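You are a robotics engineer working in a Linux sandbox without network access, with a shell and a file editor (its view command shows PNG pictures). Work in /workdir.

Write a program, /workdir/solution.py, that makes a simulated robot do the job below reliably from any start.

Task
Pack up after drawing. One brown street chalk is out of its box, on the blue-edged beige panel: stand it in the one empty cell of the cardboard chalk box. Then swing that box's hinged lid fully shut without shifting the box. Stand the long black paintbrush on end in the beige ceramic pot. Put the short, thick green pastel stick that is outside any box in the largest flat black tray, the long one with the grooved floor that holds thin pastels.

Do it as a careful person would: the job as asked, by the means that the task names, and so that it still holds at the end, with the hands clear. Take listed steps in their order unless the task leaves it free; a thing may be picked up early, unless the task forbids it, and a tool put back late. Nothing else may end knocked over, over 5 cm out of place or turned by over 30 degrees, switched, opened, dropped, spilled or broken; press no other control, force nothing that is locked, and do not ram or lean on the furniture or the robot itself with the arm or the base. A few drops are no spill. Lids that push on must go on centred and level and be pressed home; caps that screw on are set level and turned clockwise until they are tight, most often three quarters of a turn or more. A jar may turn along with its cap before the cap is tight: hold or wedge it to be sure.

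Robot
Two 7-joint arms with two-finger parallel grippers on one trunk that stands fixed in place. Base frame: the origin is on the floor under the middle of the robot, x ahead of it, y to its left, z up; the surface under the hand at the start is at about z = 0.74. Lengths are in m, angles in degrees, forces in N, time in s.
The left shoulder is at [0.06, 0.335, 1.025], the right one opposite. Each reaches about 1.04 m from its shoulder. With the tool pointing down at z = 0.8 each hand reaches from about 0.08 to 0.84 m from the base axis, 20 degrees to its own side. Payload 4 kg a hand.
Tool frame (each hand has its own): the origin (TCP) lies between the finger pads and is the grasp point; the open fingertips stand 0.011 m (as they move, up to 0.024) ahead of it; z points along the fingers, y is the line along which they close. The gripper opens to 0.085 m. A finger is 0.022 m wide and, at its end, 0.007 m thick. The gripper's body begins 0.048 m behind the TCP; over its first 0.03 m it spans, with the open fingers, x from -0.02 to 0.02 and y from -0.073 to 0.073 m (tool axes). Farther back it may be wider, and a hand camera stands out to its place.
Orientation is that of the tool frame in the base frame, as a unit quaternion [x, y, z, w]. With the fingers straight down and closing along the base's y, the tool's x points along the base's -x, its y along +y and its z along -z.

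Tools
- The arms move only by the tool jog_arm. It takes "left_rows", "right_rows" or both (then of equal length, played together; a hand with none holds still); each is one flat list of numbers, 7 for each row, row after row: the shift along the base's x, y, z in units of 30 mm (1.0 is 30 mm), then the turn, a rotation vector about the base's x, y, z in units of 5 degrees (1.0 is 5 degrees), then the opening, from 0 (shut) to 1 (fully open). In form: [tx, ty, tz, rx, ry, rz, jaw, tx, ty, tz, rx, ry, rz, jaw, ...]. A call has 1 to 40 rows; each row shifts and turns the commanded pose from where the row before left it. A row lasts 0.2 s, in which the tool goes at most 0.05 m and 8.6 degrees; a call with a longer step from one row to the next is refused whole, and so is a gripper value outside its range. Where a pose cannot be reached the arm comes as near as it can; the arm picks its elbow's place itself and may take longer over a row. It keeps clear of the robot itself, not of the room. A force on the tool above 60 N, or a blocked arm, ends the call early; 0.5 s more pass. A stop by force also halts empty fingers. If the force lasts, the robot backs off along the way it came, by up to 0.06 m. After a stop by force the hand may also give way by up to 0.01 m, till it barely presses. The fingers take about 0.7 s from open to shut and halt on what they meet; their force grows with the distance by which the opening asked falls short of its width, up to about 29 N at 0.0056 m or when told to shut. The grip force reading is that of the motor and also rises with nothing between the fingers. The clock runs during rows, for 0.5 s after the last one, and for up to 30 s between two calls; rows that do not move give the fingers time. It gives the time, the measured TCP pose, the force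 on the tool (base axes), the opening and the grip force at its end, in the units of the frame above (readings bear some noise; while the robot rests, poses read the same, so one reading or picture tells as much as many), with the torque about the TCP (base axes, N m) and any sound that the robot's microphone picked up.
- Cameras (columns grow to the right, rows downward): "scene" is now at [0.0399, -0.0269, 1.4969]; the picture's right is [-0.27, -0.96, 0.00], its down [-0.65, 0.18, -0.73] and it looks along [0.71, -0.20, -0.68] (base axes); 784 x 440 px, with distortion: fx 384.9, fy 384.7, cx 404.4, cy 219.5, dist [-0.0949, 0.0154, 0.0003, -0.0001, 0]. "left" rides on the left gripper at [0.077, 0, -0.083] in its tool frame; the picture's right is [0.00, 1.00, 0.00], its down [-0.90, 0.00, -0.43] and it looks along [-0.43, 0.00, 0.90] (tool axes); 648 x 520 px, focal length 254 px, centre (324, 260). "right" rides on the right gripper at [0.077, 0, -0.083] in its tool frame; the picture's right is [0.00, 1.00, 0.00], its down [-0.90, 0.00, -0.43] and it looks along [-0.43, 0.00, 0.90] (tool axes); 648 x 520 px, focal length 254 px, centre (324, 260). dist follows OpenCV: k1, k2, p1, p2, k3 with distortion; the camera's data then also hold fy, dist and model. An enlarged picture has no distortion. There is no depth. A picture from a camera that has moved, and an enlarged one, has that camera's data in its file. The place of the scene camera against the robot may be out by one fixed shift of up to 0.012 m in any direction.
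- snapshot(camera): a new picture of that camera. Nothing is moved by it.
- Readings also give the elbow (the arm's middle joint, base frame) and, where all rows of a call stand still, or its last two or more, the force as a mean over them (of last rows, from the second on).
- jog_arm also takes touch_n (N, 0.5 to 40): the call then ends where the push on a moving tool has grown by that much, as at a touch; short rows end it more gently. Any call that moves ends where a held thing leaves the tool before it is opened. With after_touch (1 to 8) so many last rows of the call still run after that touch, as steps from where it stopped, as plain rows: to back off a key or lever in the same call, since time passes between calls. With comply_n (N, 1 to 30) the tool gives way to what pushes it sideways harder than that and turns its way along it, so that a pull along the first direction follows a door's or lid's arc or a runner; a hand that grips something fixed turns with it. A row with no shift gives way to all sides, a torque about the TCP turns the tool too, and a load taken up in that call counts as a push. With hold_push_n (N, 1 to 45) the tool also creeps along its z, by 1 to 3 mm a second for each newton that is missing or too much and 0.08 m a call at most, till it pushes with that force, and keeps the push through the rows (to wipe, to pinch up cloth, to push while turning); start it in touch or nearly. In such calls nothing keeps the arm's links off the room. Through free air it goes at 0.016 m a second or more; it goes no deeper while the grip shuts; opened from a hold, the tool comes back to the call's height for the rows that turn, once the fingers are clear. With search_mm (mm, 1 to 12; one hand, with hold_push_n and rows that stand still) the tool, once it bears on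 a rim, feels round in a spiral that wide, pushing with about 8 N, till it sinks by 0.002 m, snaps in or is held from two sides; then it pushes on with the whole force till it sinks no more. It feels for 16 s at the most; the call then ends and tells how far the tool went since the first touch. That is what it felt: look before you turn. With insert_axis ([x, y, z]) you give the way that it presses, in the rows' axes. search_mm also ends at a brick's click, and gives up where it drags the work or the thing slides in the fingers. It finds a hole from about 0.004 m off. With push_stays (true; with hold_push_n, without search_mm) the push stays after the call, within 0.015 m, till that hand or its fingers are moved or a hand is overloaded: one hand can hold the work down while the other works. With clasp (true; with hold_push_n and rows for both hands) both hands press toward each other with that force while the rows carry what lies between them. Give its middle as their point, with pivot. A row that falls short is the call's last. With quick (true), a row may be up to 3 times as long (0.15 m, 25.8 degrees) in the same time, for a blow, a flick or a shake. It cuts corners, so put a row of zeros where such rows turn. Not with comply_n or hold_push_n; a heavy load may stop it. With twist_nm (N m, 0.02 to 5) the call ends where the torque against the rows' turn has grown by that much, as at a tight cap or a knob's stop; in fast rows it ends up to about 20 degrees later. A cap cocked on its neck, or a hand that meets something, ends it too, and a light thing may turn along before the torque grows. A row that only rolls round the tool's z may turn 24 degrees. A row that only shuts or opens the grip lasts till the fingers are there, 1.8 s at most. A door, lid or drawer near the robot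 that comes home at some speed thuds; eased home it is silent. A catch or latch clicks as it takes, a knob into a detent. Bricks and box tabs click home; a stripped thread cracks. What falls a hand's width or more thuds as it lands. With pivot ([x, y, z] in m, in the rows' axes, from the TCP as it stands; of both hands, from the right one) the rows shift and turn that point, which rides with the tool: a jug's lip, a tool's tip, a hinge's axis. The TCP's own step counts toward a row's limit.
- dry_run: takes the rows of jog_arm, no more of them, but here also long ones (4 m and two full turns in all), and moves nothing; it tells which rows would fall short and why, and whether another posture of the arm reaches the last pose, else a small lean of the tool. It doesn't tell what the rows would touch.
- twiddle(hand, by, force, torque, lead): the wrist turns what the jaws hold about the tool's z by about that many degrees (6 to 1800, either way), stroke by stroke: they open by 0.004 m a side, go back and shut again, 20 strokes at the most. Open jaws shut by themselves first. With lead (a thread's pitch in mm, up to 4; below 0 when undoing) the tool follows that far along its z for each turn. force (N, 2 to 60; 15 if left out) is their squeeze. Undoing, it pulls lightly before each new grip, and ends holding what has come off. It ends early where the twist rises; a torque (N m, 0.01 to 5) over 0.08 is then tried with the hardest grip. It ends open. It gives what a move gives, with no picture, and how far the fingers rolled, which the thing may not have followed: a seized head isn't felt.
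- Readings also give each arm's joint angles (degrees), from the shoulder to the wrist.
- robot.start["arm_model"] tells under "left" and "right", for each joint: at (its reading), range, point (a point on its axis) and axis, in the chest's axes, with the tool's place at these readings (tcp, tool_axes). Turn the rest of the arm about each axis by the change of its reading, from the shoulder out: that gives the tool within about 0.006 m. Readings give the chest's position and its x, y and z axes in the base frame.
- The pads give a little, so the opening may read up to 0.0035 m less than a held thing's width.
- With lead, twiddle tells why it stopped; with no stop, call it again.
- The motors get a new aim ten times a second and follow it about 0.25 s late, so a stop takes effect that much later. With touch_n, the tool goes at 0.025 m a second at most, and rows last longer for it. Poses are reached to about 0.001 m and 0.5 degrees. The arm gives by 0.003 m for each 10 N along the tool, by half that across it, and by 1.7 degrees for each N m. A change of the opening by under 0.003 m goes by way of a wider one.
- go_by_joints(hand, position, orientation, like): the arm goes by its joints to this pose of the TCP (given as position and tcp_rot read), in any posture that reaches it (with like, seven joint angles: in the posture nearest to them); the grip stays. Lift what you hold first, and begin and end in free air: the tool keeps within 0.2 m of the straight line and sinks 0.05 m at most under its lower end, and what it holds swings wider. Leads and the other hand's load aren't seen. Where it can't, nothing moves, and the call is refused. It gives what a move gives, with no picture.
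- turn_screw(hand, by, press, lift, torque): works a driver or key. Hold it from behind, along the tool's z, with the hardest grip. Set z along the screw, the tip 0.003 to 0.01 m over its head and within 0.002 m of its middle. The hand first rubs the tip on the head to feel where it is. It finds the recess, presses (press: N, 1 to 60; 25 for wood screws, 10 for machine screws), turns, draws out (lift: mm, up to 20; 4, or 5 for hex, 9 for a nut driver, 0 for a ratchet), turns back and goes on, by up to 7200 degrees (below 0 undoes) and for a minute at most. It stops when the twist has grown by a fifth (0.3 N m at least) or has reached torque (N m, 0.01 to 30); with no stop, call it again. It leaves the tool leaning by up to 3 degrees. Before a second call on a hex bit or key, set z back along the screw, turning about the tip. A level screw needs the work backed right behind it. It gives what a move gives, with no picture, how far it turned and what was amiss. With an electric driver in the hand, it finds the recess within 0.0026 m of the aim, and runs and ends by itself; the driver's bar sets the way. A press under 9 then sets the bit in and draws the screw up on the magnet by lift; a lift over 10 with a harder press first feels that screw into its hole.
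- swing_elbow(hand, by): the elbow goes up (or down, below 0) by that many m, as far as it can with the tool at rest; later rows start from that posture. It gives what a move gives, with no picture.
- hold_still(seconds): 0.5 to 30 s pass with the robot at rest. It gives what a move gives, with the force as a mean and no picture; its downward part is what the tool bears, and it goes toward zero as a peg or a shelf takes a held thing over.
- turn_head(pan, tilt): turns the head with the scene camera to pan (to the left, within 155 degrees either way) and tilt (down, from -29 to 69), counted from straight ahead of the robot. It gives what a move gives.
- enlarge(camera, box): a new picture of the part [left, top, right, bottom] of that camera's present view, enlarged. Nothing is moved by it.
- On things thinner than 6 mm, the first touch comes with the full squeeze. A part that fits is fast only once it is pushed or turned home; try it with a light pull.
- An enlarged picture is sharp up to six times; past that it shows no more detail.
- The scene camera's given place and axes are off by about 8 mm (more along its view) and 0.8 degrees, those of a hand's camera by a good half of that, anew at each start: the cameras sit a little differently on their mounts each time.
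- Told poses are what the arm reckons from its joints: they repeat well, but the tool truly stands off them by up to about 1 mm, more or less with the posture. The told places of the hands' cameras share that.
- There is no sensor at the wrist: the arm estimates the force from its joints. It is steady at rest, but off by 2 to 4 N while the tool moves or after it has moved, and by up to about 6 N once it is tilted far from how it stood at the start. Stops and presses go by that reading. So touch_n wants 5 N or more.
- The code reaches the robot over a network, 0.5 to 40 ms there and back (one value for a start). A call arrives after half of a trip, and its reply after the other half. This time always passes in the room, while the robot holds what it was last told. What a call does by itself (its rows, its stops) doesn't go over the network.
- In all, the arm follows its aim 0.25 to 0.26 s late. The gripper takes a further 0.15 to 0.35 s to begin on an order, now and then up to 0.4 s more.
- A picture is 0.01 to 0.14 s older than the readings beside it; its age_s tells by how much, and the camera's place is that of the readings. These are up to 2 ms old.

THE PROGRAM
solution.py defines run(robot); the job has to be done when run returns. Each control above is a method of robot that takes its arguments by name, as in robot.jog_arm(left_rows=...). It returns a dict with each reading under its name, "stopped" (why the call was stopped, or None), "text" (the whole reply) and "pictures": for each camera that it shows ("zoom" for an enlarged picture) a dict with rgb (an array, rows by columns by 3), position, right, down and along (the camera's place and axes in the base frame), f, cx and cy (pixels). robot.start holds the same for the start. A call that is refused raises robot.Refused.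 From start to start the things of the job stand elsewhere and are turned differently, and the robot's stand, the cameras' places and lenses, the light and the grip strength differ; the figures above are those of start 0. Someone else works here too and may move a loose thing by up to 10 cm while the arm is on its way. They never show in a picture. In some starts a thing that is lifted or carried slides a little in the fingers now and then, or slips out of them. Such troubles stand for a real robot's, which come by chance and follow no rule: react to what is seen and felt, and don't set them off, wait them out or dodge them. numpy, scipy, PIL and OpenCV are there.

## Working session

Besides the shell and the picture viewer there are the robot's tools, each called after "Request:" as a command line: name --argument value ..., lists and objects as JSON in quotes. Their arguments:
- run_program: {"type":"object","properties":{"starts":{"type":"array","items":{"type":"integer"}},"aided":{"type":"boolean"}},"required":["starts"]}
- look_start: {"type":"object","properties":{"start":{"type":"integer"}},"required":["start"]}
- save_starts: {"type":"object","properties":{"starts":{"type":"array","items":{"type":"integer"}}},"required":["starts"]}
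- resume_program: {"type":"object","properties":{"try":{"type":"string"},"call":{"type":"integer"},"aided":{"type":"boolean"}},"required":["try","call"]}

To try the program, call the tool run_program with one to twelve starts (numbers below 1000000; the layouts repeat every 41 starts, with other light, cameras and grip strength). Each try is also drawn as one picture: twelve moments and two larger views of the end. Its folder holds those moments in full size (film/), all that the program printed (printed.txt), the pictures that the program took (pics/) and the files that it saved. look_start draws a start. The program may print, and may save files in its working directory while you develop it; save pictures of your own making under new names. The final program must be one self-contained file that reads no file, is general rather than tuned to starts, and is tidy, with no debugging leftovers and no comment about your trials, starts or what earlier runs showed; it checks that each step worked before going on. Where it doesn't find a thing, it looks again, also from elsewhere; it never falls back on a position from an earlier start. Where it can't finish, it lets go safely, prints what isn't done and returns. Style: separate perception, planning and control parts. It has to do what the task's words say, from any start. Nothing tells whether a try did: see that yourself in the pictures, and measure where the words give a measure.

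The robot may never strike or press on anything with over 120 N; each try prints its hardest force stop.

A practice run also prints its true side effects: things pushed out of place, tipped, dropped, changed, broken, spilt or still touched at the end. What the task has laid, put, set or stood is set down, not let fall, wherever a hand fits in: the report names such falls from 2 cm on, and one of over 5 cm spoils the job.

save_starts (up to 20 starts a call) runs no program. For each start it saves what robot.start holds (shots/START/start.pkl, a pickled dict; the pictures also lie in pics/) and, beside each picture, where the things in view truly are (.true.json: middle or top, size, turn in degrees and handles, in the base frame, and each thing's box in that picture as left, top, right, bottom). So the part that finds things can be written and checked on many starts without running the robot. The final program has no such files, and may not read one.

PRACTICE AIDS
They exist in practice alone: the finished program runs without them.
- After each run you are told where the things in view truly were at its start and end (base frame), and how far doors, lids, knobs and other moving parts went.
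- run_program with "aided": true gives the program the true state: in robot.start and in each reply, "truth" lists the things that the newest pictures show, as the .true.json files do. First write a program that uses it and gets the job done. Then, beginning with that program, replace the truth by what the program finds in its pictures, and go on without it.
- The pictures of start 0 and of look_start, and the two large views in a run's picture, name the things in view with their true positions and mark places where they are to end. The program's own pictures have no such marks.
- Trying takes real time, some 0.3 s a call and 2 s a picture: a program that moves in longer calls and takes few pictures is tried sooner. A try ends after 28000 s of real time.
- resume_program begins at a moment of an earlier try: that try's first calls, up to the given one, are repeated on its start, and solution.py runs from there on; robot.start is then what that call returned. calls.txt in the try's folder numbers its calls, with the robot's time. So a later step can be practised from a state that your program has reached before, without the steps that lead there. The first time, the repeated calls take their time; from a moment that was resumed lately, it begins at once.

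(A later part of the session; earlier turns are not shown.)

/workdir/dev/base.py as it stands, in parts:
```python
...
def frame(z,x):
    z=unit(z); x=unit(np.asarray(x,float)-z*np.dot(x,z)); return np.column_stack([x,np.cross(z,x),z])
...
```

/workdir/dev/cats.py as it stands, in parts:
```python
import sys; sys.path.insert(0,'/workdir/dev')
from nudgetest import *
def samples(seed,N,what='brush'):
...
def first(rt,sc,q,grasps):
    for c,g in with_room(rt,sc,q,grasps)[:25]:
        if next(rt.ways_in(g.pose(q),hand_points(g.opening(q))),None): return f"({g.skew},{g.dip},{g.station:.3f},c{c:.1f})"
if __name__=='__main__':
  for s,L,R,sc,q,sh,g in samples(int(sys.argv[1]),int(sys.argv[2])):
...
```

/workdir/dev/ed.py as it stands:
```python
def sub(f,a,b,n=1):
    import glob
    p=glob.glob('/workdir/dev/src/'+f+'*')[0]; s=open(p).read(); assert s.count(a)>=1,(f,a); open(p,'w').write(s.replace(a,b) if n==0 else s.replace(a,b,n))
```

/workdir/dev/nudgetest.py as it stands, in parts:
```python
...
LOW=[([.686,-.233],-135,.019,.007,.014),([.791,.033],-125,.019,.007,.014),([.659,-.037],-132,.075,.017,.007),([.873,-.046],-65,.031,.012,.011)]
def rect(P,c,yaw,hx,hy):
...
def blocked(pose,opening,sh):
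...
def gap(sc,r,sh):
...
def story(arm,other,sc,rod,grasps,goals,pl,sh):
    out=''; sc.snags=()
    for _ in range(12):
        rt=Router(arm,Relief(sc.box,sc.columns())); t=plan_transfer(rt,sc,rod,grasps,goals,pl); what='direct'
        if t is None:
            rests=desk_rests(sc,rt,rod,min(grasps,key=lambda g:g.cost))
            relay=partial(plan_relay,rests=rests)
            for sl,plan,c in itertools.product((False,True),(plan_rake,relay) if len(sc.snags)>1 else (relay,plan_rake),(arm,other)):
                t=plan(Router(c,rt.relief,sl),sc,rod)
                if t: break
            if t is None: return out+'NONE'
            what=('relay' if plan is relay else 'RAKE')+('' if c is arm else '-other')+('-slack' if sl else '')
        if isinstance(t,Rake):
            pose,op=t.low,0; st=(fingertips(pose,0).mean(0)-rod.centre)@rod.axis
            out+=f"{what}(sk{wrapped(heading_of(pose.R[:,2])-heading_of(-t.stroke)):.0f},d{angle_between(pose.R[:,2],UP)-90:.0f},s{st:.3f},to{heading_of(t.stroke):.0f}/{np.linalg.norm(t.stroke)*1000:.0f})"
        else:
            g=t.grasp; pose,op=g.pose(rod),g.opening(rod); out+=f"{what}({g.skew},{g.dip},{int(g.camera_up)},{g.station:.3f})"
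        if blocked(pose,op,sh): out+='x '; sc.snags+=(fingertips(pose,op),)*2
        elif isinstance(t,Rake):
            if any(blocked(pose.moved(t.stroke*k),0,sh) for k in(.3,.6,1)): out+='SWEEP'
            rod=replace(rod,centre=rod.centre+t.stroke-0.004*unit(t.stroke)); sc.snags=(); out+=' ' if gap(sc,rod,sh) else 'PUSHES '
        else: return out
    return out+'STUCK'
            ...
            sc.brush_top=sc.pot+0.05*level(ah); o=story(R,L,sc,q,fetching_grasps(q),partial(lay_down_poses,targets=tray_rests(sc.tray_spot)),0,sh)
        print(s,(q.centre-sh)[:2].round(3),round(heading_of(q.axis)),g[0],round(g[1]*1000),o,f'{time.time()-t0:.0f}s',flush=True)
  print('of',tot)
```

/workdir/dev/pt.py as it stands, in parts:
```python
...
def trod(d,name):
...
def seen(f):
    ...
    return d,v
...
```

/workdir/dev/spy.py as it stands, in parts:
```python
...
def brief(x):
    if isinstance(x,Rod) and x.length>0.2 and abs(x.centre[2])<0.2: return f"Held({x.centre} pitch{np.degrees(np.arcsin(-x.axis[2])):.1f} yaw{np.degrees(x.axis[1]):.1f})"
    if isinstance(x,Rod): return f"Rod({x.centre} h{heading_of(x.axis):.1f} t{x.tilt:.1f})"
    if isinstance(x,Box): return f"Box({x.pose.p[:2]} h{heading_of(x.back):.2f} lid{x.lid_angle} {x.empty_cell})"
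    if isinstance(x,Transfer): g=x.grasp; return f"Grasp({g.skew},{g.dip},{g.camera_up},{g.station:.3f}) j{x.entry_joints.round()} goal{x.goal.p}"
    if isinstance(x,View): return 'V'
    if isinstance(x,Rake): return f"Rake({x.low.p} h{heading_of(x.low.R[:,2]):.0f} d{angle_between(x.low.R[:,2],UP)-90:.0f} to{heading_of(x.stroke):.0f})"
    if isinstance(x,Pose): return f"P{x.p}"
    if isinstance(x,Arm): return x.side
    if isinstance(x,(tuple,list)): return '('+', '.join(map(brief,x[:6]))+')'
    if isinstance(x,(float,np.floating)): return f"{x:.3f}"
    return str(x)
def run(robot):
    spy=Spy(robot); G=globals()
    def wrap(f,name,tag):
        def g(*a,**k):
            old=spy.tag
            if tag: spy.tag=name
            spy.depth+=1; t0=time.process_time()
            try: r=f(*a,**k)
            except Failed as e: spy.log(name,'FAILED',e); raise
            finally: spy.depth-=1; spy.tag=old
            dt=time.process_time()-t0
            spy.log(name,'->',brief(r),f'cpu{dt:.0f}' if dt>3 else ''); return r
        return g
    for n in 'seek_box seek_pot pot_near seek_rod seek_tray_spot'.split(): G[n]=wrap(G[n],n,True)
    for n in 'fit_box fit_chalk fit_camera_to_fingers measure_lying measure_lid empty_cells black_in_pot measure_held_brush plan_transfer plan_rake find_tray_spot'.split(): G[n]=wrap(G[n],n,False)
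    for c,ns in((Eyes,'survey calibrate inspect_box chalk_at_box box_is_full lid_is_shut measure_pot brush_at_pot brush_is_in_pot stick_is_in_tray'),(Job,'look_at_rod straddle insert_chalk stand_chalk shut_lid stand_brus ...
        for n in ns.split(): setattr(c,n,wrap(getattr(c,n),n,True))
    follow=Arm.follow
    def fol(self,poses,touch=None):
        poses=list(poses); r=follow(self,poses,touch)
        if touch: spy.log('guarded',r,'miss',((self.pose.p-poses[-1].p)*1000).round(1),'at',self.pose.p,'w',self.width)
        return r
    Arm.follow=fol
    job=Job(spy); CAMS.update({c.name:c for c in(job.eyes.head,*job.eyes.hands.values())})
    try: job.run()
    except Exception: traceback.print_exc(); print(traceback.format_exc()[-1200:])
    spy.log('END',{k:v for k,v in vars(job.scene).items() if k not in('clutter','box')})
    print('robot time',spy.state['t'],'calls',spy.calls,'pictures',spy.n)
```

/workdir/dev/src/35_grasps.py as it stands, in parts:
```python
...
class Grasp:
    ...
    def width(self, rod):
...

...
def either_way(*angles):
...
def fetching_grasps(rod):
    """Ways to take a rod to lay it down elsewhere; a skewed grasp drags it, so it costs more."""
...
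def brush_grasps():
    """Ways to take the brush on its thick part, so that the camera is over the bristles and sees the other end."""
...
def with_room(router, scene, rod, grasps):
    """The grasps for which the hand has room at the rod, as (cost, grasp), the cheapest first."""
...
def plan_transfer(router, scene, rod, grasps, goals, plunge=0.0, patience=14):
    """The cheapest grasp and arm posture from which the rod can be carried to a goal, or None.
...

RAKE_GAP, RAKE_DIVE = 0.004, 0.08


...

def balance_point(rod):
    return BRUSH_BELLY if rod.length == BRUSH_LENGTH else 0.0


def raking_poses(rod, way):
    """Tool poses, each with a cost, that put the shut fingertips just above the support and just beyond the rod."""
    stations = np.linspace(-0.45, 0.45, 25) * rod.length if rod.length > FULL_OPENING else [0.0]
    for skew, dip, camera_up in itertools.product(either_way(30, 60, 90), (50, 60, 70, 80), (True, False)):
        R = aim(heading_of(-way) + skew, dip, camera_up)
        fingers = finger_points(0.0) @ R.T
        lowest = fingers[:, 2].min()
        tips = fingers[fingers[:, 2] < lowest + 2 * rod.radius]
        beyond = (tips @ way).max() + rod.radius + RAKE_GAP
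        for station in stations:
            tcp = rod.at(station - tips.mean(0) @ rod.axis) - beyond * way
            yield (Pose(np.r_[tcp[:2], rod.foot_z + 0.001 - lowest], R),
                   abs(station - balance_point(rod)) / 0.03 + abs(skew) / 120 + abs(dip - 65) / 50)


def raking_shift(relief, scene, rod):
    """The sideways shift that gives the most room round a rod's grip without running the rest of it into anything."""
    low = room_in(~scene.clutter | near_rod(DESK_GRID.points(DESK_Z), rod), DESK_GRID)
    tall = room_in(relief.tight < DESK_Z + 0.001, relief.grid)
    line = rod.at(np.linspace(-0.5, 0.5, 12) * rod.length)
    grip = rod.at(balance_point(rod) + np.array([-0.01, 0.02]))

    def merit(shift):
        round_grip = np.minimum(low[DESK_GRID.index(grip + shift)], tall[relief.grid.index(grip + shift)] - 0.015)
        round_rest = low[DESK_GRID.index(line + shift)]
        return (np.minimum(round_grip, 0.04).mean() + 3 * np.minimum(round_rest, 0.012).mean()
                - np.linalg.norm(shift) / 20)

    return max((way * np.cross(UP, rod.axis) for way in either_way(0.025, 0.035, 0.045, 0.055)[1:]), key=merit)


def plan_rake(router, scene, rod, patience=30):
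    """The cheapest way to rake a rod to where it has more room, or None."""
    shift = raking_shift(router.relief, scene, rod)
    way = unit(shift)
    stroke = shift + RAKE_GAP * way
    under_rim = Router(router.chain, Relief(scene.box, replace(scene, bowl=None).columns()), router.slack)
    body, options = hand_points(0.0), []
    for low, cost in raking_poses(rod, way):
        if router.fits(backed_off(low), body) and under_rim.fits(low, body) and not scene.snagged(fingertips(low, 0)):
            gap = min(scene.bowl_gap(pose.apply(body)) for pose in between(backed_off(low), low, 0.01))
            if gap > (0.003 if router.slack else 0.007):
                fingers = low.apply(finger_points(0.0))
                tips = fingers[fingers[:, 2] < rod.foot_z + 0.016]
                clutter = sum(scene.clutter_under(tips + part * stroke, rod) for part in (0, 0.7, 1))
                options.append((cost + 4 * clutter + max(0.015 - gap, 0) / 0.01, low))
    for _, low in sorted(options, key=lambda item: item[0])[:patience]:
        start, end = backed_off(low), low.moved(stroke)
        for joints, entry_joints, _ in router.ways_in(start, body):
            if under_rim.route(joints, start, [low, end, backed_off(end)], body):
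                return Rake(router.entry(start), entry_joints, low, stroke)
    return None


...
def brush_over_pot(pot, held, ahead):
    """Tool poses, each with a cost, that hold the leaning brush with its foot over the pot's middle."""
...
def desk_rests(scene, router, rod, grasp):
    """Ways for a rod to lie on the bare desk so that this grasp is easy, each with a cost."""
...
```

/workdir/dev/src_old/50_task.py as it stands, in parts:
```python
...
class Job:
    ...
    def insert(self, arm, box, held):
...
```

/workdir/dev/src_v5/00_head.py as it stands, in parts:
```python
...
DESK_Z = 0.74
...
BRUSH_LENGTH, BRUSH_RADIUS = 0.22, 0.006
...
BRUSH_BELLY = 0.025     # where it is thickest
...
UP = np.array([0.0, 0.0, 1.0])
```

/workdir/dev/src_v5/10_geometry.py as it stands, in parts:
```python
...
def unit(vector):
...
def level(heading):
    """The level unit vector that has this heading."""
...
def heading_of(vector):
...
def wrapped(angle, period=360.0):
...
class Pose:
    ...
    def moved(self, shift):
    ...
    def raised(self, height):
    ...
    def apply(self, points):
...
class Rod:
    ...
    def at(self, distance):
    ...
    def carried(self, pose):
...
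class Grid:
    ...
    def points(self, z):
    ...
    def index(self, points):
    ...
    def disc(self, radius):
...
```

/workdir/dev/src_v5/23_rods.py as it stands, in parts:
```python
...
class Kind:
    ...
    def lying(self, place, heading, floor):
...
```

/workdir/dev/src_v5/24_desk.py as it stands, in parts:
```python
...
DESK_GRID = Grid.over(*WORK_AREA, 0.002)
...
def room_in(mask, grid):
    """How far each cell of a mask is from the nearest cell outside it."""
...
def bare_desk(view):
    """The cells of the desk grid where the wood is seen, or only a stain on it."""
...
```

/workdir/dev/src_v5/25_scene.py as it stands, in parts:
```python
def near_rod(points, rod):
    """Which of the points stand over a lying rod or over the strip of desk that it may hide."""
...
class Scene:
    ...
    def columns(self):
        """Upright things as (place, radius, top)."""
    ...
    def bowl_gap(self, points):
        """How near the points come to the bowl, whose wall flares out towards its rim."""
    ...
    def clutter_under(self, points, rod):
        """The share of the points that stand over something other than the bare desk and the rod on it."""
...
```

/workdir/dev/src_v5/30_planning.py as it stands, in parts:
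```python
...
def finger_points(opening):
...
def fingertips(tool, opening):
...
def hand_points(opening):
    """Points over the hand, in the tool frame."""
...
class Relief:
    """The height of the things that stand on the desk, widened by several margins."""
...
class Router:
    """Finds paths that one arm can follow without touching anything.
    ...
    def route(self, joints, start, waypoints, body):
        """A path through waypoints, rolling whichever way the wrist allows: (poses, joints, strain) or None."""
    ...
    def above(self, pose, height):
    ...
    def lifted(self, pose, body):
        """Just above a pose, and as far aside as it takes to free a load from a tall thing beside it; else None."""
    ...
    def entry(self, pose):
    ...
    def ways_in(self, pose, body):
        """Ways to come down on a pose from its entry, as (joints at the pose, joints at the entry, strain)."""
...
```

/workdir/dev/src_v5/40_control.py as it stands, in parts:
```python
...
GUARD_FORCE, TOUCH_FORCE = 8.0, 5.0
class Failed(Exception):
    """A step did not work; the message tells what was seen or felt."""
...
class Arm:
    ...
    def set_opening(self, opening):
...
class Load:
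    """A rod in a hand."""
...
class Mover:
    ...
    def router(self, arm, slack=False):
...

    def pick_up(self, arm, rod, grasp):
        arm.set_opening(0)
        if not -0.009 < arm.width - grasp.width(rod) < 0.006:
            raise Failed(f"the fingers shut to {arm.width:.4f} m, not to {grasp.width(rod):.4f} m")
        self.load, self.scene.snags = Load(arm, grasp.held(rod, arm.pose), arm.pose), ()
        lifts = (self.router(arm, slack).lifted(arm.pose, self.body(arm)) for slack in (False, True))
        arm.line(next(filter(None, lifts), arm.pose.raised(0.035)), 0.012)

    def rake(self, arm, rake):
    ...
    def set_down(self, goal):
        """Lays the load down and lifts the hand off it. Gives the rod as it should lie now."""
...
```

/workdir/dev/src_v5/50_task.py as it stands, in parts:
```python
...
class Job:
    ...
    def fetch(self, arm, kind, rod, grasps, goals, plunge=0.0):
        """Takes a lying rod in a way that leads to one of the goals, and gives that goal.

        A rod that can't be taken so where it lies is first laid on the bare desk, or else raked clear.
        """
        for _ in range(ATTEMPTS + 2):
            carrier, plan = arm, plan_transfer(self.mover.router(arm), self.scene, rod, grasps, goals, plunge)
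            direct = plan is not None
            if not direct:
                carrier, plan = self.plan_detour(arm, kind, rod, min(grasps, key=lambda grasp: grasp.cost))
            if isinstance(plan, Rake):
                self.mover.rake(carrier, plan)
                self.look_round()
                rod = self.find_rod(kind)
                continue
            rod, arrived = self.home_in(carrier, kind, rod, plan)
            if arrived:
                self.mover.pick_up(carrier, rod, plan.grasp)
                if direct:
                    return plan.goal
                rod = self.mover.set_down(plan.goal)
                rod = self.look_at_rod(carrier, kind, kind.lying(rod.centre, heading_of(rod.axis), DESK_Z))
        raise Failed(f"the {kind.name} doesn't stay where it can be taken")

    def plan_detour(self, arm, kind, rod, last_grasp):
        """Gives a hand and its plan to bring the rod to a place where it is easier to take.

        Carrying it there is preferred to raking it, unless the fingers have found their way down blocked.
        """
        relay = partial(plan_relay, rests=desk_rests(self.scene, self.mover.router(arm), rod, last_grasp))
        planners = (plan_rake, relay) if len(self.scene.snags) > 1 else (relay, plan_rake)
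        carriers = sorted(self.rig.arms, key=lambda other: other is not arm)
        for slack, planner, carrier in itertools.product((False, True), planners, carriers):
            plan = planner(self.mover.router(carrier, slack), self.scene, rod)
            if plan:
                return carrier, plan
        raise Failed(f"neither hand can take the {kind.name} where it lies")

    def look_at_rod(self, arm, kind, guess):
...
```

View /tmp/m.png

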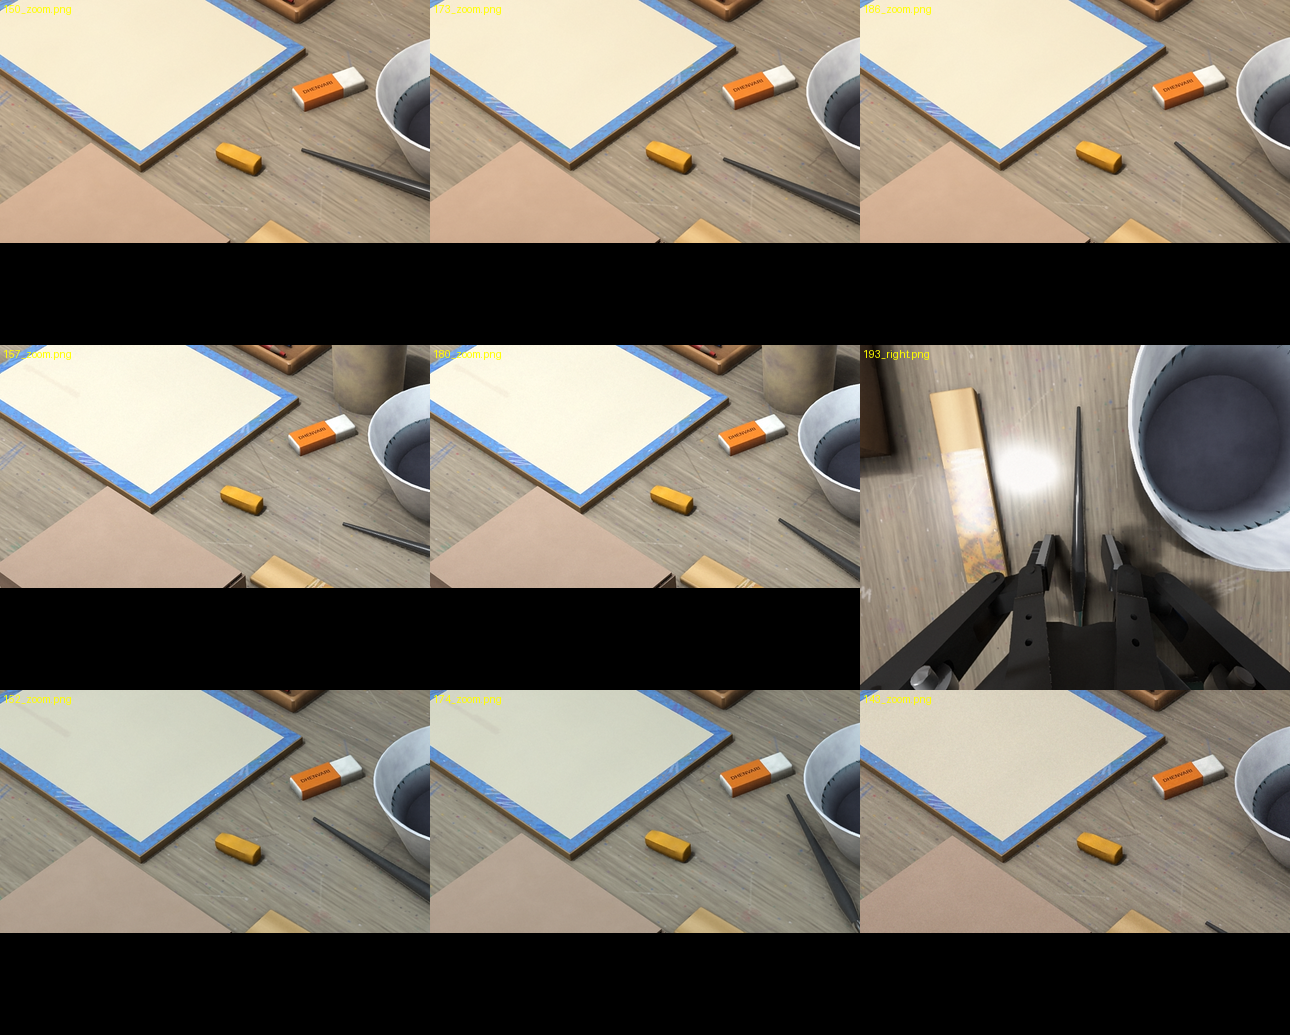

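```bash
cd /workdir/dev; python3 - <<'EOF'
from ed import sub
import re
p='/workdir/dev/src/35_grasps.py'; s=open(p).read()
a=s.index('def raking_shift('); b=s.index('def plan_rake(')
s=s[:a]+s[b:]
s=s.replace('''def balance_point(rod):
    return BRUSH_BELLY if rod.length == BRUSH_LENGTH else 0.0


''','')
s=s.replace('''RAKE_GAP, RAKE_DIVE = 0.004, 0.08
''','''def balance_point(rod):
    return BRUSH_BELLY if rod.length == BRUSH_LENGTH else 0.0


def roomiest_shifts(relief, scene, rod, shifts):
    """Shifts of a lying rod, each with the least room on its way; those first that give most room round its grip."""
    low = room_in(~scene.clutter | near_rod(DESK_GRID.points(DESK_Z), rod), DESK_GRID)
    tall = room_in(relief.tight < DESK_Z + 0.001, relief.grid)
    line = rod.at(np.linspace(-0.5, 0.5, 30) * rod.length)
    grip, options = rod.at(balance_point(rod) + np.array([-0.01, 0.02])), []
    for shift in shifts:
        swept = np.vstack([line + part * shift for part in np.linspace(0.2, 1, 9)])
        on_way = np.minimum(low[DESK_GRID.index(swept)], 0.015)
        round_grip = np.minimum(low[DESK_GRID.index(grip + shift)], tall[relief.grid.index(grip + shift)] - 0.015)
        merit = np.minimum(round_grip, 0.04).mean() + 3 * on_way.mean() - np.linalg.norm(shift) / 20
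        options.append((merit, shift, min(on_way.min(), scene.bowl_gap(swept))))
    return [option[1:] for option in sorted(options, key=lambda option: -option[0])]


@dataclass
class Slide:
    """A planned way to take a lying rod and draw it over the desk."""
    grasp: Grasp
    entry: Pose
    entry_joints: np.ndarray
    shift: np.ndarray


def plan_slide(router, scene, rod, patience=14):
    """A way to take a rod wherever the fingers fit and draw it, touching nothing, to more room; or None."""
    shifts = [way * level(heading) for way in (0.03, 0.045, 0.06, 0.075) for heading in range(0, 360, 10)]
    clear = [shift for shift, room in roomiest_shifts(router.relief, scene, rod, shifts) if room > rod.radius + 0.002]
    for _, grasp in with_room(router, scene, rod, fetching_grasps(rod))[:patience] if clear else ():
        pose, opening = grasp.pose(rod), grasp.opening(rod)
        body, fingers = hand_points(opening), pose.apply(finger_points(grasp.width(rod)))
        tips = fingers[fingers[:, 2] < rod.foot_z + 0.016]
        free = [shift for shift in clear[:12]
                if not any(scene.clutter_under(tips + part * shift, rod) for part in np.linspace(0.25, 1, 4))]
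        for (joints, entry_joints, _), shift in itertools.product(router.ways_in(pose, body) if free else (), free):
            if router.route(joints, pose, [pose.moved(shift), router.above(pose.moved(shift), 0.04)], body):
                return Slide(grasp, router.entry(pose), entry_joints, shift)
    return None


RAKE_GAP, RAKE_DIVE = 0.004, 0.08
''')
s=s.replace('''    shift = raking_shift(router.relief, scene, rod)
    way = unit(shift)
''','''    sideways = [way * np.cross(UP, rod.axis) for way in either_way(0.025, 0.035, 0.045)[1:]]
    shift = roomiest_shifts(router.relief, scene, rod, sideways)[0][0]
    way = unit(shift)
''')
open(p,'w').write(s)

sub('40','''    def pick_up(self, arm, rod, grasp):
        arm.set_opening(0)
        if not -0.009 < arm.width - grasp.width(rod) < 0.006:
            raise Failed(f"the fingers shut to {arm.width:.4f} m, not to {grasp.width(rod):.4f} m")
        self.load, self.scene.snags = Load(arm, grasp.held(rod, arm.pose), arm.pose), ()
        lifts = (self.router(arm, slack).lifted(arm.pose, self.body(arm)) for slack in (False, True))
        arm.line(next(filter(None, lifts), arm.pose.raised(0.035)), 0.012)
''','''    def grip(self, arm, rod, grasp):
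        """Shuts the fingers on a rod. Gives the rod in the tool's frame."""
        arm.set_opening(0)
        if not -0.0105 < arm.width - grasp.width(rod) < 0.006:
            raise Failed(f"the fingers shut to {arm.width:.4f} m, not to {grasp.width(rod):.4f} m")
        self.scene.snags = ()
        return grasp.held(rod, arm.pose)

    def pick_up(self, arm, rod, grasp):
        self.load = Load(arm, self.grip(arm, rod, grasp), arm.pose)
        lifts = (self.router(arm, slack).lifted(arm.pose, self.body(arm)) for slack in (False, True))
        arm.line(next(filter(None, lifts), arm.pose.raised(0.035)), 0.012)

    def slide(self, arm, rod, slide):
        """Draws a rod over the desk in the fingers and lifts the hand off it. Gives the rod as it should lie now."""
        held = self.grip(arm, rod, slide.grasp)
        arm.line(arm.pose.raised(0.0015))
        arm.line(arm.pose.moved(slide.shift), 0.005, GUARD_FORCE)
        rod = held.carried(arm.pose)
        arm.set_opening(arm.width + 0.012)
        arm.line(self.router(arm).above(arm.pose, 0.04), 0.012)
        return rod
''')
sub('50','''        A rod that can't be taken so where it lies is first laid on the bare desk, or else raked clear.
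''','''        A rod that can't be taken so where it lies is first brought to a place where it can.
''')
sub('50','''            if arrived:
                self.mover.pick_up(carrier, rod, plan.grasp)
                if direct:
                    return plan.goal
                rod = self.mover.set_down(plan.goal)
                rod = self.look_at_rod(carrier, kind, kind.lying(rod.centre, heading_of(rod.axis), DESK_Z))
''','''            if not arrived:
                continue
            if isinstance(plan, Slide):
                rod = self.mover.slide(carrier, rod, plan)
            else:
                self.mover.pick_up(carrier, rod, plan.grasp)
                if direct:
                    return plan.goal
                rod = self.mover.set_down(plan.goal)
            rod = self.look_at_rod(carrier, kind, kind.lying(rod.centre, heading_of(rod.axis), DESK_Z))
''')
sub('50','''        Carrying it there is preferred to raking it, unless the fingers have found their way down blocked.
        """
        relay = partial(plan_relay, rests=desk_rests(self.scene, self.mover.router(arm), rod, last_grasp))
        planners = (plan_rake, relay) if len(self.scene.snags) > 1 else (relay, plan_rake)
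        carriers = sorted(self.rig.arms, key=lambda other: other is not arm)
        for slack, planner, carrier in itertools.product((False, True), planners, carriers):
''','''        It is carried or slid there. It is raked only if the fingers can't get round it or find their way blocked.
        """
        relay = partial(plan_relay, rests=desk_rests(self.scene, self.mover.router(arm), rod, last_grasp))
        ways = [(relay, False), (plan_slide, False), (plan_slide, True), (plan_rake, False), (relay, True),
                (plan_rake, True)]
        if len(self.scene.snags) > 1:
            ways.sort(key=lambda way: way != (plan_rake, False))
        carriers = sorted(self.rig.arms, key=lambda other: other is not arm)
        for (planner, slack), carrier in itertools.product(ways, carriers):
''')
EOF
sed -i "s/plan_transfer plan_rake find_tray_spot/plan_transfer plan_rake plan_slide find_tray_spot/; s/\"pick_up lower set_down rake\"/\"pick_up lower set_down rake slide\"/" spy.py
python3 - <<'EOF'
s=open('/workdir/dev/spy.py').read()
s=s.replace("    if isinstance(x,View): return 'V'\n","    if isinstance(x,View): return 'V'\n    if isinstance(x,Slide): g=x.grasp; return f\"Slide({g.skew},{g.dip},{g.camera_up},{g.station:.3f},{g.spare}) {x.shift[:2]}\"\n")
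open('/workdir/dev/spy.py','w').write(s)
EOF
cat > slidetest.py <<'EOF'
import sys; sys.path.insert(0,'/workdir/dev')
from cats import *
def story2(arm,other,sc,rod,sh):
    out=''; sc.snags=(); ah=heading_of(sc.pot-arm.shoulder); grasps=brush_grasps(); goals=lambda g,r:brush_over_pot(sc.pot,g.held(r),ah)
    for _ in range(8):
        rt=Router(arm,Relief(sc.box,sc.columns())); t=plan_transfer(rt,sc,rod,grasps,goals,0.11); what='direct'
        if t is None:
            relay=partial(plan_relay,rests=desk_rests(sc,rt,rod,min(grasps,key=lambda g:g.cost)))
            ways=[(relay,False),(plan_slide,False),(plan_slide,True),(plan_rake,False),(relay,True),(plan_rake,True)]
            if len(sc.snags)>1: ways.sort(key=lambda w:w!=(plan_rake,False))
            for (plan,sl),c in itertools.product(ways,(arm,other)):
                t=plan(Router(c,rt.relief,sl),sc,rod)
                if t: break
            if t is None: return out+'NONE'
            what=('relay' if plan is relay else 'RAKE' if plan is plan_rake else 'slide')+('' if c is arm else '-other')+('-slack' if sl else '')
        if isinstance(t,Rake):
            pose,op=t.low,0; out+=f"{what}(s{(fingertips(pose,0).mean(0)-rod.centre)@rod.axis:.3f})"; shift=t.stroke-0.004*unit(t.stroke)
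        else:
            g=t.grasp; pose,op=g.pose(rod),g.opening(rod); out+=f"{what}({g.skew},{g.dip},{int(g.camera_up)},{g.station:.3f})"; shift=getattr(t,'shift',None)
        if blocked(pose,op,sh): out+='x '; sc.snags+=(fingertips(pose,op),)*2
        elif shift is not None:
            out+=f"[{wrapped(heading_of(shift)-heading_of(rod.axis)):.0f}/{np.linalg.norm(shift)*1000:.0f}]"
            if any(blocked(pose.moved(shift*k),0.008,sh) for k in(.3,.6,1)): out+='SWEEP'
            if not all(gap(sc,replace(rod,centre=rod.centre+shift*k),sh) for k in np.linspace(.1,1,10)): out+='PUSHES'
            rod=replace(rod,centre=rod.centre+shift); sc.snags=(); out+=' '
        else: return out
    return out+'STUCK'
if __name__=='__main__':
  for s,L,R,sc,q,sh,g in samples(int(sys.argv[1]),int(sys.argv[2])):
    F=[x for x in fetching_grasps(q) if abs(x.station)<0.08]
    if first(Router(R,Relief(sc.box,sc.columns())),sc,q,F) and g[1]>0.006: continue
    t0=time.time(); print(s,(q.centre-sh)[:2].round(3),round(heading_of(q.axis)),g[0],round(g[1]*1000),story2(R,L,sc,q,sh),f'{time.time()-t0:.0f}s',flush=True)
EOF
export OMP_NUM_THREADS=1 OPENBLAS_NUM_THREADS=1; (timeout 560 python3 slidetest.py 1 200 > /tmp/c1.txt 2>&1 &  timeout 560 python3 slidetest.py 2 200 > /tmp/c2.txt 2>&1; wait); cat /tmp/c1.txt /tmp/c2.txt | sort -k3,4 | cut -c1-170
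```

```text
11 [0.515 0.006] 142 low2 3 direct(180,70,0,0.025) 5s
34 [ 0.52  -0.174] 51 low2 4 direct(180,70,0,0.025) 1s
11 [ 0.544 -0.147] 139 sharp 6 direct(180,70,0,0.025) 3s
24 [ 0.553 -0.161] 139 sharp 3 direct(180,70,0,0.025) 2s
19 [ 0.58 -0.  ] 22 box 3 relay(0,70,1,0.000) 2s
39 [ 0.583 -0.155] -135 low2 4 relay(0,80,1,0.000) 3s
10 [ 0.584 -0.082] -128 low2 3 direct(180,70,0,0.025) 1s
19 [ 0.585 -0.03 ] 31 low2 5 direct(180,76,0,0.017) 1s
26 [ 0.589 -0.072] -131 low2 6 direct(180,70,0,0.025) 1s
13 [ 0.591 -0.145] -140 low2 5 relay(0,80,1,0.000) 5s
7 [ 0.594 -0.145] -137 low2 5 relay(0,80,1,0.000) 4s
25 [ 0.595 -0.057] -122 box 4 direct(180,70,0,0.035) 1s
4 [ 0.597 -0.066] 50 low2 3 direct(180,76,0,0.025)x direct(180,76,0,0.035)x direct(180,76,0,0.017)x direct(180,76,0,0.050)x RAKE(s-0.025)[90/25]PUSHES direct(180,76,0,0.0
1 [ 0.597 -0.136] -139 low2 3 relay(0,80,1,0.000) 4s
26 [ 0.604 -0.048] -135 low2 6 direct(180,70,0,0.035) 1s
16 [ 0.607 -0.16 ] -123 low2 4 relay(0,70,0,0.000) 2s
37 [ 0.611 -0.041] -125 low2 5 direct(180,76,0,0.050) 8s
29 [ 0.614 -0.033] -125 box 4 direct(180,70,0,0.035)x direct(180,70,0,0.050) 5s
30 [ 0.618 -0.12 ] -134 low2 2 direct(180,76,0,0.017) 1s
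15 [ 0.622 -0.193] 47 sharp 3 direct(180,76,0,0.025) 1s
37 [ 0.623 -0.158] -122 sharp 6 relay(0,70,0,0.000) 2s
7 [ 0.623 -0.17 ] -126 sharp 5 relay(0,70,0,0.000) 2s
6 [ 0.625 -0.119] -130 low2 3 direct(180,70,0,0.025) 1s
37 [ 0.646 -0.168] -132 sharp 2 relay(0,80,0,0.000) 2s
3 [ 0.646 -0.177] -139 sharp 5 relay(0,80,0,0.000) 2s
22 [ 0.652 -0.152] -131 sharp 6 relay(0,90,0,0.000) 2s
30 [ 0.653 -0.149] -129 sharp 5 relay(0,80,0,0.030) 2s
2 [ 0.658 -0.167] -137 sharp 2 relay(0,80,1,0.000) 3s
1 [ 0.661 -0.148] -132 sharp 5 relay(0,80,0,0.030) 2s
27 [ 0.667 -0.156] -136 sharp 3 relay(180,80,1,0.000) 2s
23 [ 0.667 -0.163] -139 sharp 3 relay(0,80,0,0.015) 3s
20 [ 0.688 -0.044] -131 low2 3 direct(180,70,0,0.025)x direct(180,76,0,0.035)x direct(180,60,0,0.017)x direct(180,76,0,0.050)x RAKE(s0.099)[90/25]SWEEPPUSHES direct(180,7
9 [ 0.689 -0.044] -131 low2 2 direct(180,76,0,0.025)x direct(180,70,0,0.017)x direct(180,70,0,0.035)x direct(180,76,0,0.050)x RAKE(s0.099)[90/25]SWEEPPUSHES direct(180,70
0 [ 0.692 -0.05 ] -127 low2 6 direct(180,76,0,0.025)x direct(180,70,0,0.017)x direct(180,76,0,0.035)x direct(180,70,0,0.050) 5s
28 [ 0.697 -0.07 ] -127 low1 5 direct(180,70,0,0.025) 3s
2 [ 0.701 -0.142] -128 sharp 5 relay(0,80,0,0.060) 2s
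2 [ 0.702 -0.042] -124 low2 5 direct(180,70,0,0.025) 1s
31 [ 0.704 -0.144] -140 sharp 6 relay(180,80,1,0.030) 2s
23 [ 0.705 -0.144] -141 sharp 6 relay(180,80,1,0.030) 2s
8 [ 0.709 -0.15 ] -132 sharp 4 relay(0,90,0,0.045) 2s
31 [ 0.71  -0.026] -133 low1 4 direct(180,70,0,0.025)x direct(180,76,0,0.035)x direct(180,76,0,0.050)x direct(180,60,0,0.017)x RAKE(s0.041)[90/25]SWEEPPUSHES direct(180,7
20 [ 0.711 -0.151] -134 sharp 5 relay(0,90,0,0.045) 2s
10 [ 0.711 -0.155] -123 low0 4 relay(0,80,0,0.060)x RAKE(s0.041)[-90/45]PUSHES relay(180,70,1,0.000) 5s
14 [ 0.712 -0.155] -127 sharp 4 relay(0,80,0,0.060) 2s
35 [ 0.713 -0.02 ] -125 low2 3 direct(180,70,0,0.025)x direct(180,76,0,0.050)x direct(180,76,0,0.035)x direct(180,60,0,0.017)x RAKE(s0.058)[90/25]SWEEPPUSHES relay(180,70
9 [ 0.715 -0.146] -124 low0 8 slide-slack(0,90,0,0.060)x RAKE(s0.049)[-90/45] relay(180,70,1,0.015) 7s
22 [ 0.716 -0.136] -122 low0 10 slide(0,70,1,0.090)x RAKE(s0.049)[-90/45] relay(180,60,1,0.000) 7s
28 [ 0.717 -0.148] -127 bowl 11 slide-slack(0,90,0,0.060)x RAKE(s0.050)[-90/45] relay(180,70,1,0.015) 8s
17 [ 0.718 -0.019] -132 low1 3 direct(180,76,0,0.025)x direct(180,70,0,0.017)x direct(180,70,0,0.050)x direct(180,76,0,0.035)x RAKE(s0.023)[90/25]SWEEPPUSHES direct(180,6
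32 [ 0.721 -0.015] -124 low2 6 direct(180,70,0,0.025)x direct(180,60,0,0.017)x direct(180,76,0,0.035)x direct(180,70,0,0.050) 5s
20 [ 0.721 -0.041] -124 low1 4 direct(180,76,0,0.017) 1s
13 [ 0.723 -0.129] -130 bowl 16 slide(0,80,0,0.090)[-80/45] relay(0,90,0,0.060) 4s
35 [ 0.724 -0.037] -123 low1 5 direct(180,76,0,0.017) 0s
32 [ 0.724 -0.042] -123 low1 2 relay(180,70,1,-0.060) 2s
26 [ 0.726 -0.013] -130 low1 6 direct(180,76,0,0.025)x direct(180,70,0,0.017)x direct(180,70,0,0.050)x direct(180,70,0,0.035)x RAKE(s0.023)[90/25]SWEEPPUSHES relay(180,80
10 [ 0.726 -0.025] -126 low1 5 direct(180,70,0,0.035) 2s
3 [ 0.727 -0.083] -129 low1 9 slide(180,80,1,0.090)[-61/30] direct(180,70,0,0.025) 4s
3 [ 0.727 -0.087] -133 low1 20 slide(180,80,1,0.090)[-57/30] direct(180,70,0,0.025) 5s
14 [ 0.727 -0.137] -136 bowl 5 relay(0,80,0,0.075) 2s
10 [ 0.728 -0.117] -127 bowl 21 slide(0,80,0,0.100)[-83/45] direct(180,76,0,0.017) 3s
36 [ 0.728 -0.131] -141 bowl 5 relay(0,80,0,0.075) 4s
6 [ 0.729 -0.054] -137 low1 5 direct(180,60,0,0.035) 1s
8 [ 0.729 -0.063] -132 low1 4 relay(180,60,1,0.075) 2s
22 [ 0.73  -0.118] -130 bowl 19 slide(0,80,0,0.100)[-80/45] direct(180,76,0,0.017) 3s
35 [ 0.731 -0.018] -127 low1 4 direct(180,70,0,0.025) 1s
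40 [ 0.731 -0.076] -128 low1 7 slide(180,70,1,-0.100)x RAKE(s0.025)[-90/25]PUSHES direct(180,70,0,0.050) 6s
10 [ 0.731 -0.094] -124 low1 12 slide(180,70,1,-0.100)[-56/45] direct(180,76,0,0.017) 3s
10 [ 0.731 -0.123] -126 bowl 15 slide(0,80,0,0.100)x RAKE(s0.074)[-90/45] relay(0,90,0,0.075) 5s
16 [ 0.732 -0.02 ] -127 low1 2 direct(180,76,0,0.025) 2s
29 [ 0.732 -0.02 ] -124 low1 6 direct(180,76,0,0.025) 1s
6 [ 0.732 -0.084] -126 low1 8 slide(180,70,1,-0.090)[-64/30]PUSHES relay(180,70,1,0.045) 4s
32 [ 0.732 -0.112] -127 bowl 21 slide(0,90,0,0.090)[-83/45] direct(180,76,0,0.017) 3s
38 [ 0.732 -0.124] -125 low0 13 slide(0,80,0,0.100)x RAKE(s0.074)[-90/45] relay(180,60,1,0.015) 7s
0 [ 0.733 -0.116] -127 bowl 18 slide(0,90,0,0.090)[-93/45] relay(180,60,1,0.030) 4s
38 [ 0.733 -0.117] -131 bowl 17 slide(0,80,0,0.100)[-69/45] relay(180,70,1,0.015) 4s
8 [ 0.733 -0.125] -129 bowl 11 slide(0,80,0,0.090)[-71/60] relay(0,90,0,0.060) 4s
7 [ 0.733 -0.131] -135 bowl 6 relay(0,90,0,0.075) 2s
23 [ 0.734 -0.076] -125 low1 3 relay(180,80,1,-0.075) 2s
38 [ 0.734 -0.111] -128 bowl 20 slide(0,90,0,0.090)[-82/45] direct(180,76,0,0.025) 3s
30 [ 0.734 -0.133] -133 bowl 4 relay(0,90,0,0.075) 2s
0 [ 0.735 -0.072] -133 low1 15 slide(180,80,1,0.090)[-37/30] direct(180,76,0,0.050) 4s
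23 [ 0.735 -0.098] -126 low1 20 slide-slack(180,80,1,0.090)[-84/45] direct(180,70,0,0.025) 6s
0 [ 0.735 -0.099] -128 low1 24 slide(0,90,0,0.100)[-72/45] direct(180,70,0,0.017) 4s
37 [ 0.735 -0.108] -126 bowl 21 slide-slack(0,90,0,0.100)[-94/45] relay(180,60,1,0.045) 7s
30 [ 0.736 -0.085] -127 low1 13 slide(180,60,1,-0.100)x RAKE(s0.066)[-90/35]PUSHES direct(180,70,0,0.025) 5s
14 [ 0.736 -0.086] -133 low1 26 slide(180,80,1,0.090)[-67/30] direct(180,70,0,0.050) 3s
14 [ 0.736 -0.122] -130 bowl 11 slide(0,80,0,0.100)[-110/60]PUSHES direct(180,70,0,0.035) 3s
22 [ 0.737 -0.128] -126 bowl 7 slide(0,80,0,0.100)x RAKE(s0.074)[-90/45] relay(180,80,1,0.060) 6s
3 [ 0.738 -0.093] -129 low1 24 slide-slack(180,80,1,0.090)[-71/45] direct(180,70,0,0.025) 7s
28 [ 0.738 -0.095] -134 bowl 27 slide(180,80,1,0.090)[-66/45] direct(180,70,0,0.017) 4s
29 [ 0.738 -0.123] -140 bowl 6 slide(0,80,0,0.090)[-50/60] direct(180,76,0,0.025) 4s
22 [ 0.739 -0.081] -130 low1 19 slide(180,70,1,-0.100)[-40/60] direct(180,76,0,0.025) 5s
6 [ 0.74  -0.059] -129 low1 5 relay(180,60,0,-0.075)x RAKE(s0.025)[-90/25]PUSHES direct(180,70,0,0.025) 6s
9 [ 0.74  -0.077] -127 low1 12 slide(180,70,1,-0.090)x RAKE(s-0.000)[-90/35]PUSHES direct(180,70,0,0.035) 6s
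16 [ 0.74  -0.099] -123 low1 19 slide(180,70,1,-0.100)[-87/45] direct(180,76,0,0.035) 4s
0 [ 0.74  -0.101] -133 bowl 22 slide(0,90,0,0.100)[-67/45] direct(180,70,0,0.025) 4s
31 [ 0.74  -0.105] -124 low0 18 RAKE(s0.091)[-90/45] relay(180,70,1,0.045) 8s
10 [ 0.74  -0.109] -136 bowl 16 slide(0,90,0,0.090)[-54/45] direct(180,76,0,0.025) 3s
13 [ 0.74  -0.124] -138 bowl 4 slide(0,80,0,0.090)[-52/60] relay(180,80,1,0.030) 4s
38 [ 0.741 -0.116] -138 bowl 10 slide(0,90,0,0.090)[-62/45] direct(180,70,0,0.025) 3s
13 [ 0.741 -0.124] -131 bowl 5 slide(0,90,0,0.090)x RAKE(s0.083)[-90/45] relay(180,80,1,0.060) 6s
25 [ 0.741 -0.124] -135 bowl 5 slide(0,80,0,0.100)[-65/60] direct(180,76,0,0.017) 3s
31 [ 0.743 -0.097] -129 bowl 22 slide-slack(0,90,0,0.100)[-61/45] relay(180,60,1,0.030) 8s
8 [ 0.744 -0.092] -126 bowl 23 slide(180,70,1,-0.100)[-74/45] relay(180,70,1,0.045) 4s
40 [ 0.745 -0.045] -133 low1 4 relay(180,70,1,-0.075)x RAKE(s0.025)[-90/25]PUSHES direct(180,70,0,0.025) 7s
3 [ 0.745 -0.087] -137 low3 21 slide(180,80,1,0.100)[-53/45] direct(180,76,0,0.050) 3s
16 [ 0.745 -0.107] -134 bowl 14 slide(0,90,0,0.100)[-86/45] direct(180,76,0,0.050) 3s
14 [ 0.746 -0.099] -138 low3 16 slide(180,80,1,0.090)[-62/45] direct(180,70,0,0.025) 4s
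14 [ 0.746 -0.102] -123 bowl 15 slide(180,70,1,-0.100)[-87/60] direct(180,70,0,0.025) 4s
3 [ 0.746 -0.119] -124 low0 5 slide-slack(0,90,0,0.100)x RAKE(s-0.099)[-90/45] relay(180,80,1,0.075) 7s
12 [ 0.747 -0.066] 45 low1 23 slide(0,80,1,-0.100)[155/30] relay(0,60,1,-0.045) 7s
8 [ 0.747 -0.111] -130 bowl 10 slide-slack(0,90,0,0.100)[-80/60] direct(180,70,0,0.025) 6s
15 [ 0.747 -0.117] 48 bowl 6 slide-slack(0,90,1,-0.090)[92/60] relay(0,80,1,-0.075) 6s
6 [ 0.748 -0.072] -138 low3 25 slide(180,70,1,0.090)[-32/45] direct(180,70,0,0.025) 4s
6 [ 0.748 -0.096] -142 low3 9 slide(180,80,1,0.090)[-38/45] direct(180,70,0,0.035) 3s
32 [ 0.748 -0.111] -130 bowl 9 slide-slack(0,90,0,0.100)[-80/60] direct(180,70,0,0.025) 5s
35 [ 0.749 -0.041] -131 low1 3 relay(180,70,0,-0.060)x RAKE(s0.025)[-90/25]PUSHES direct(180,70,0,0.025) 8s
31 [ 0.749 -0.097] -137 low3 14 slide-slack(180,80,1,0.090)[-53/45] direct(180,70,0,0.035) 5s
14 [ 0.752 -0.095] -132 bowl 17 slide-slack(180,70,1,-0.100)[-68/60] direct(180,70,0,0.025) 5s
3 [ 0.752 -0.101] -129 bowl 12 RAKE(s0.099)[-90/45]PUSHES relay(180,60,1,0.060) 7s
13 [ 0.752 -0.105] -130 bowl 10 RAKE(s0.099)[-90/45]PUSHES relay(180,60,1,0.060) 8s
20 [ 0.752 -0.108] -123 bowl 6 RAKE-other(s-0.063)[-90/45] slide(180,60,1,-0.100)[-27/30] relay(180,60,1,0.015) 10s
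30 [ 0.754 -0.086] -139 low3 9 slide(180,80,1,0.100)[-61/45] direct(180,70,0,0.025) 3s
37 [ 0.754 -0.09 ] -123 bowl 15 slide-slack(180,70,1,-0.090)[-57/45] relay(180,80,1,0.075) 7s
14 [ 0.754 -0.092] -132 bowl 18 slide(180,70,1,-0.100)[-68/45] direct(180,76,0,0.050) 3s
12 [ 0.754 -0.113] 41 bowl 3 slide(0,90,1,-0.100)[119/75] relay(0,70,1,-0.015) 6s
5 [ 0.755 -0.101] -137 low3 8 slide-slack(0,90,0,0.100)[-43/60] direct(180,70,0,0.017) 5s
15 [ 0.755 -0.108] 33 bowl 5 slide(0,80,1,-0.090)[67/60]PUSHES relay(0,60,1,-0.075) 63s
23 [ 0.755 -0.112] -125 bowl 3 RAKE(s-0.091)[-90/45] relay(180,80,1,-0.075) 7s
23 [ 0.756 -0.079] -141 low3 9 slide(180,70,1,0.100)[-49/45] direct(180,60,0,0.025) 5s
26 [ 0.758 -0.097] -127 bowl 10 slide(180,70,1,-0.100)[-73/60]PUSHES relay(180,80,1,0.075) 4s
7 [ 0.758 -0.1  ] -136 low3 6 slide-slack(180,80,1,0.100)[-74/60]PUSHES direct(180,70,0,0.017) 6s
14 [ 0.759 -0.072] -138 low3 19 slide-slack(180,70,1,0.100)[-42/45] direct(180,70,0,0.050) 8s
17 [ 0.759 -0.078] -132 bowl 23 slide-slack(180,60,1,-0.090)[-48/60] direct(180,70,0,0.025) 6s
37 [ 0.759 -0.104] -136 low3 6 RAKE(s0.087)[-90/45] relay(180,50,1,0.060) 8s
14 [ 0.759 -0.105] -123 bowl 2 slide(180,70,1,-0.100)[-77/60] relay(180,60,1,0.030) 6s
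40 [ 0.76  -0.065] -138 low3 22 slide-slack(180,60,1,0.100)[-42/30] relay(180,60,1,0.075) 9s
6 [ 0.76  -0.068] -136 low3 23 slide-slack(180,70,1,0.100)[-44/30] relay(180,50,1,0.060) 10s
35 [ 0.76  -0.085] -140 low3 3 slide-slack(180,80,1,0.100)[-40/60] direct(180,76,0,0.050) 5s
14 [ 0.762 -0.071] -140 low3 14 slide-slack(180,70,1,0.100)[-40/45] direct(180,60,0,0.025) 8s
3 [ 0.771 -0.075] -131 bowl 16 slide(180,60,1,-0.100)[-39/30] slide-slack(180,60,1,-0.090)[-49/45] direct(180,70,0,0.025) 10s
6 [ 0.771 -0.082] -133 low3 11 slide(180,60,1,-0.100)x RAKE(s-0.093)x RAKE-other(s-0.038)[-90/45] relay(180,80,1,-0.045) 9s
35 [ 0.771 -0.083] -123 bowl 5 relay(180,70,0,-0.075) 2s
38 [ 0.772 -0.08 ] -136 low3 7 slide-slack(180,60,1,-0.100)x RAKE(s0.096)[-90/45] relay(180,70,1,-0.060)x RAKE(s0.025)[-90/25]PUSHES direct(180,70,0,0.050) 13s
2 [ 0.778 -0.076] -128 bowl 6 slide(180,60,1,-0.100)[-42/30] slide-slack(180,70,1,-0.090)[-42/60] direct(180,76,0,0.017) 11s
```

```bash
cd /workdir/dev; grep -n "def desk_wood" -A6 src/20_views.py; cat > cmaps.py <<'EOF'
import sys; sys.path.insert(0,'/workdir/dev')
from nudgetest import *
ims=[]
runs=sorted(glob.glob('/workdir/runs/04[24]_start*'))+sorted(glob.glob('/workdir/runs/039_start*'))
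for r in runs[int(sys.argv[1]):int(sys.argv[1])+20]:
    fs=sorted(glob.glob(r+'/*_survey_scene.pkl'))
    if len(fs)<3: continue
    d,v=seen(fs[2]); sh=d['sh']*[1,1,0]; cl=~bare_desk(v)
    op=cv2.morphologyEx(cl.astype(np.uint8),cv2.MORPH_OPEN,DESK_GRID.disc(0.007))>0
    im=np.zeros(DESK_GRID.shape+(3,),np.uint8); im[cl]=(200,0,200); im[op]=120
    b=trod(d,'brush'); rr,cc=DESK_GRID.index(b.at(np.linspace(-.11,.11,100))); im[rr,cc]=(255,255,0)
    P=DESK_GRID.points(DESK_Z).reshape(-1,3)
    for c,y,a,bb,h in LOW:
        m=(rect(P,np.array(c)+sh[:2],y,a,bb)==0).reshape(DESK_GRID.shape); im[m&~ndimage.binary_erosion(m)]=(0,255,0)
    m=(np.linalg.norm((P-[0.799,-0.156,0]-sh)[:,:2],axis=1)<0.053).reshape(DESK_GRID.shape); im[m&~ndimage.binary_erosion(m)]=(0,255,0)
    r0,c0=DESK_GRID.index(np.array([0.56,-0.28,0])+sh); o=im[r0:r0+180,c0:c0+170][::-1].copy()
    o=cv2.resize(o,None,fx=1.5,fy=1.5,interpolation=cv2.INTER_NEAREST); cv2.putText(o,r[-3:],(2,14),0,.5,(255,255,255)); ims.append(o)
while len(ims)%5: ims.append(ims[0]*0)
cv2.imwrite('/tmp/m.png',np.vstack([np.hstack(ims[i:i+5]) for i in range(0,len(ims),5)])[...,::-1])
EOF
python3 cmaps.py 0
```

```text
78:def desk_wood(light, red, blue):
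79-    return (abs(red) < 0.07) & (abs(blue) < 0.09) & (light > -0.55) & (light < 0.3)
80-
81-
82-def plain_ground(light, red, blue):
83-    """The desk or the panel, also in shadow or glare."""
84-    return (abs(red) < 0.16) & (blue > -0.2) & (blue < 0.1 + np.maximum(light, 0) / 2) & (light > -0.8)
```

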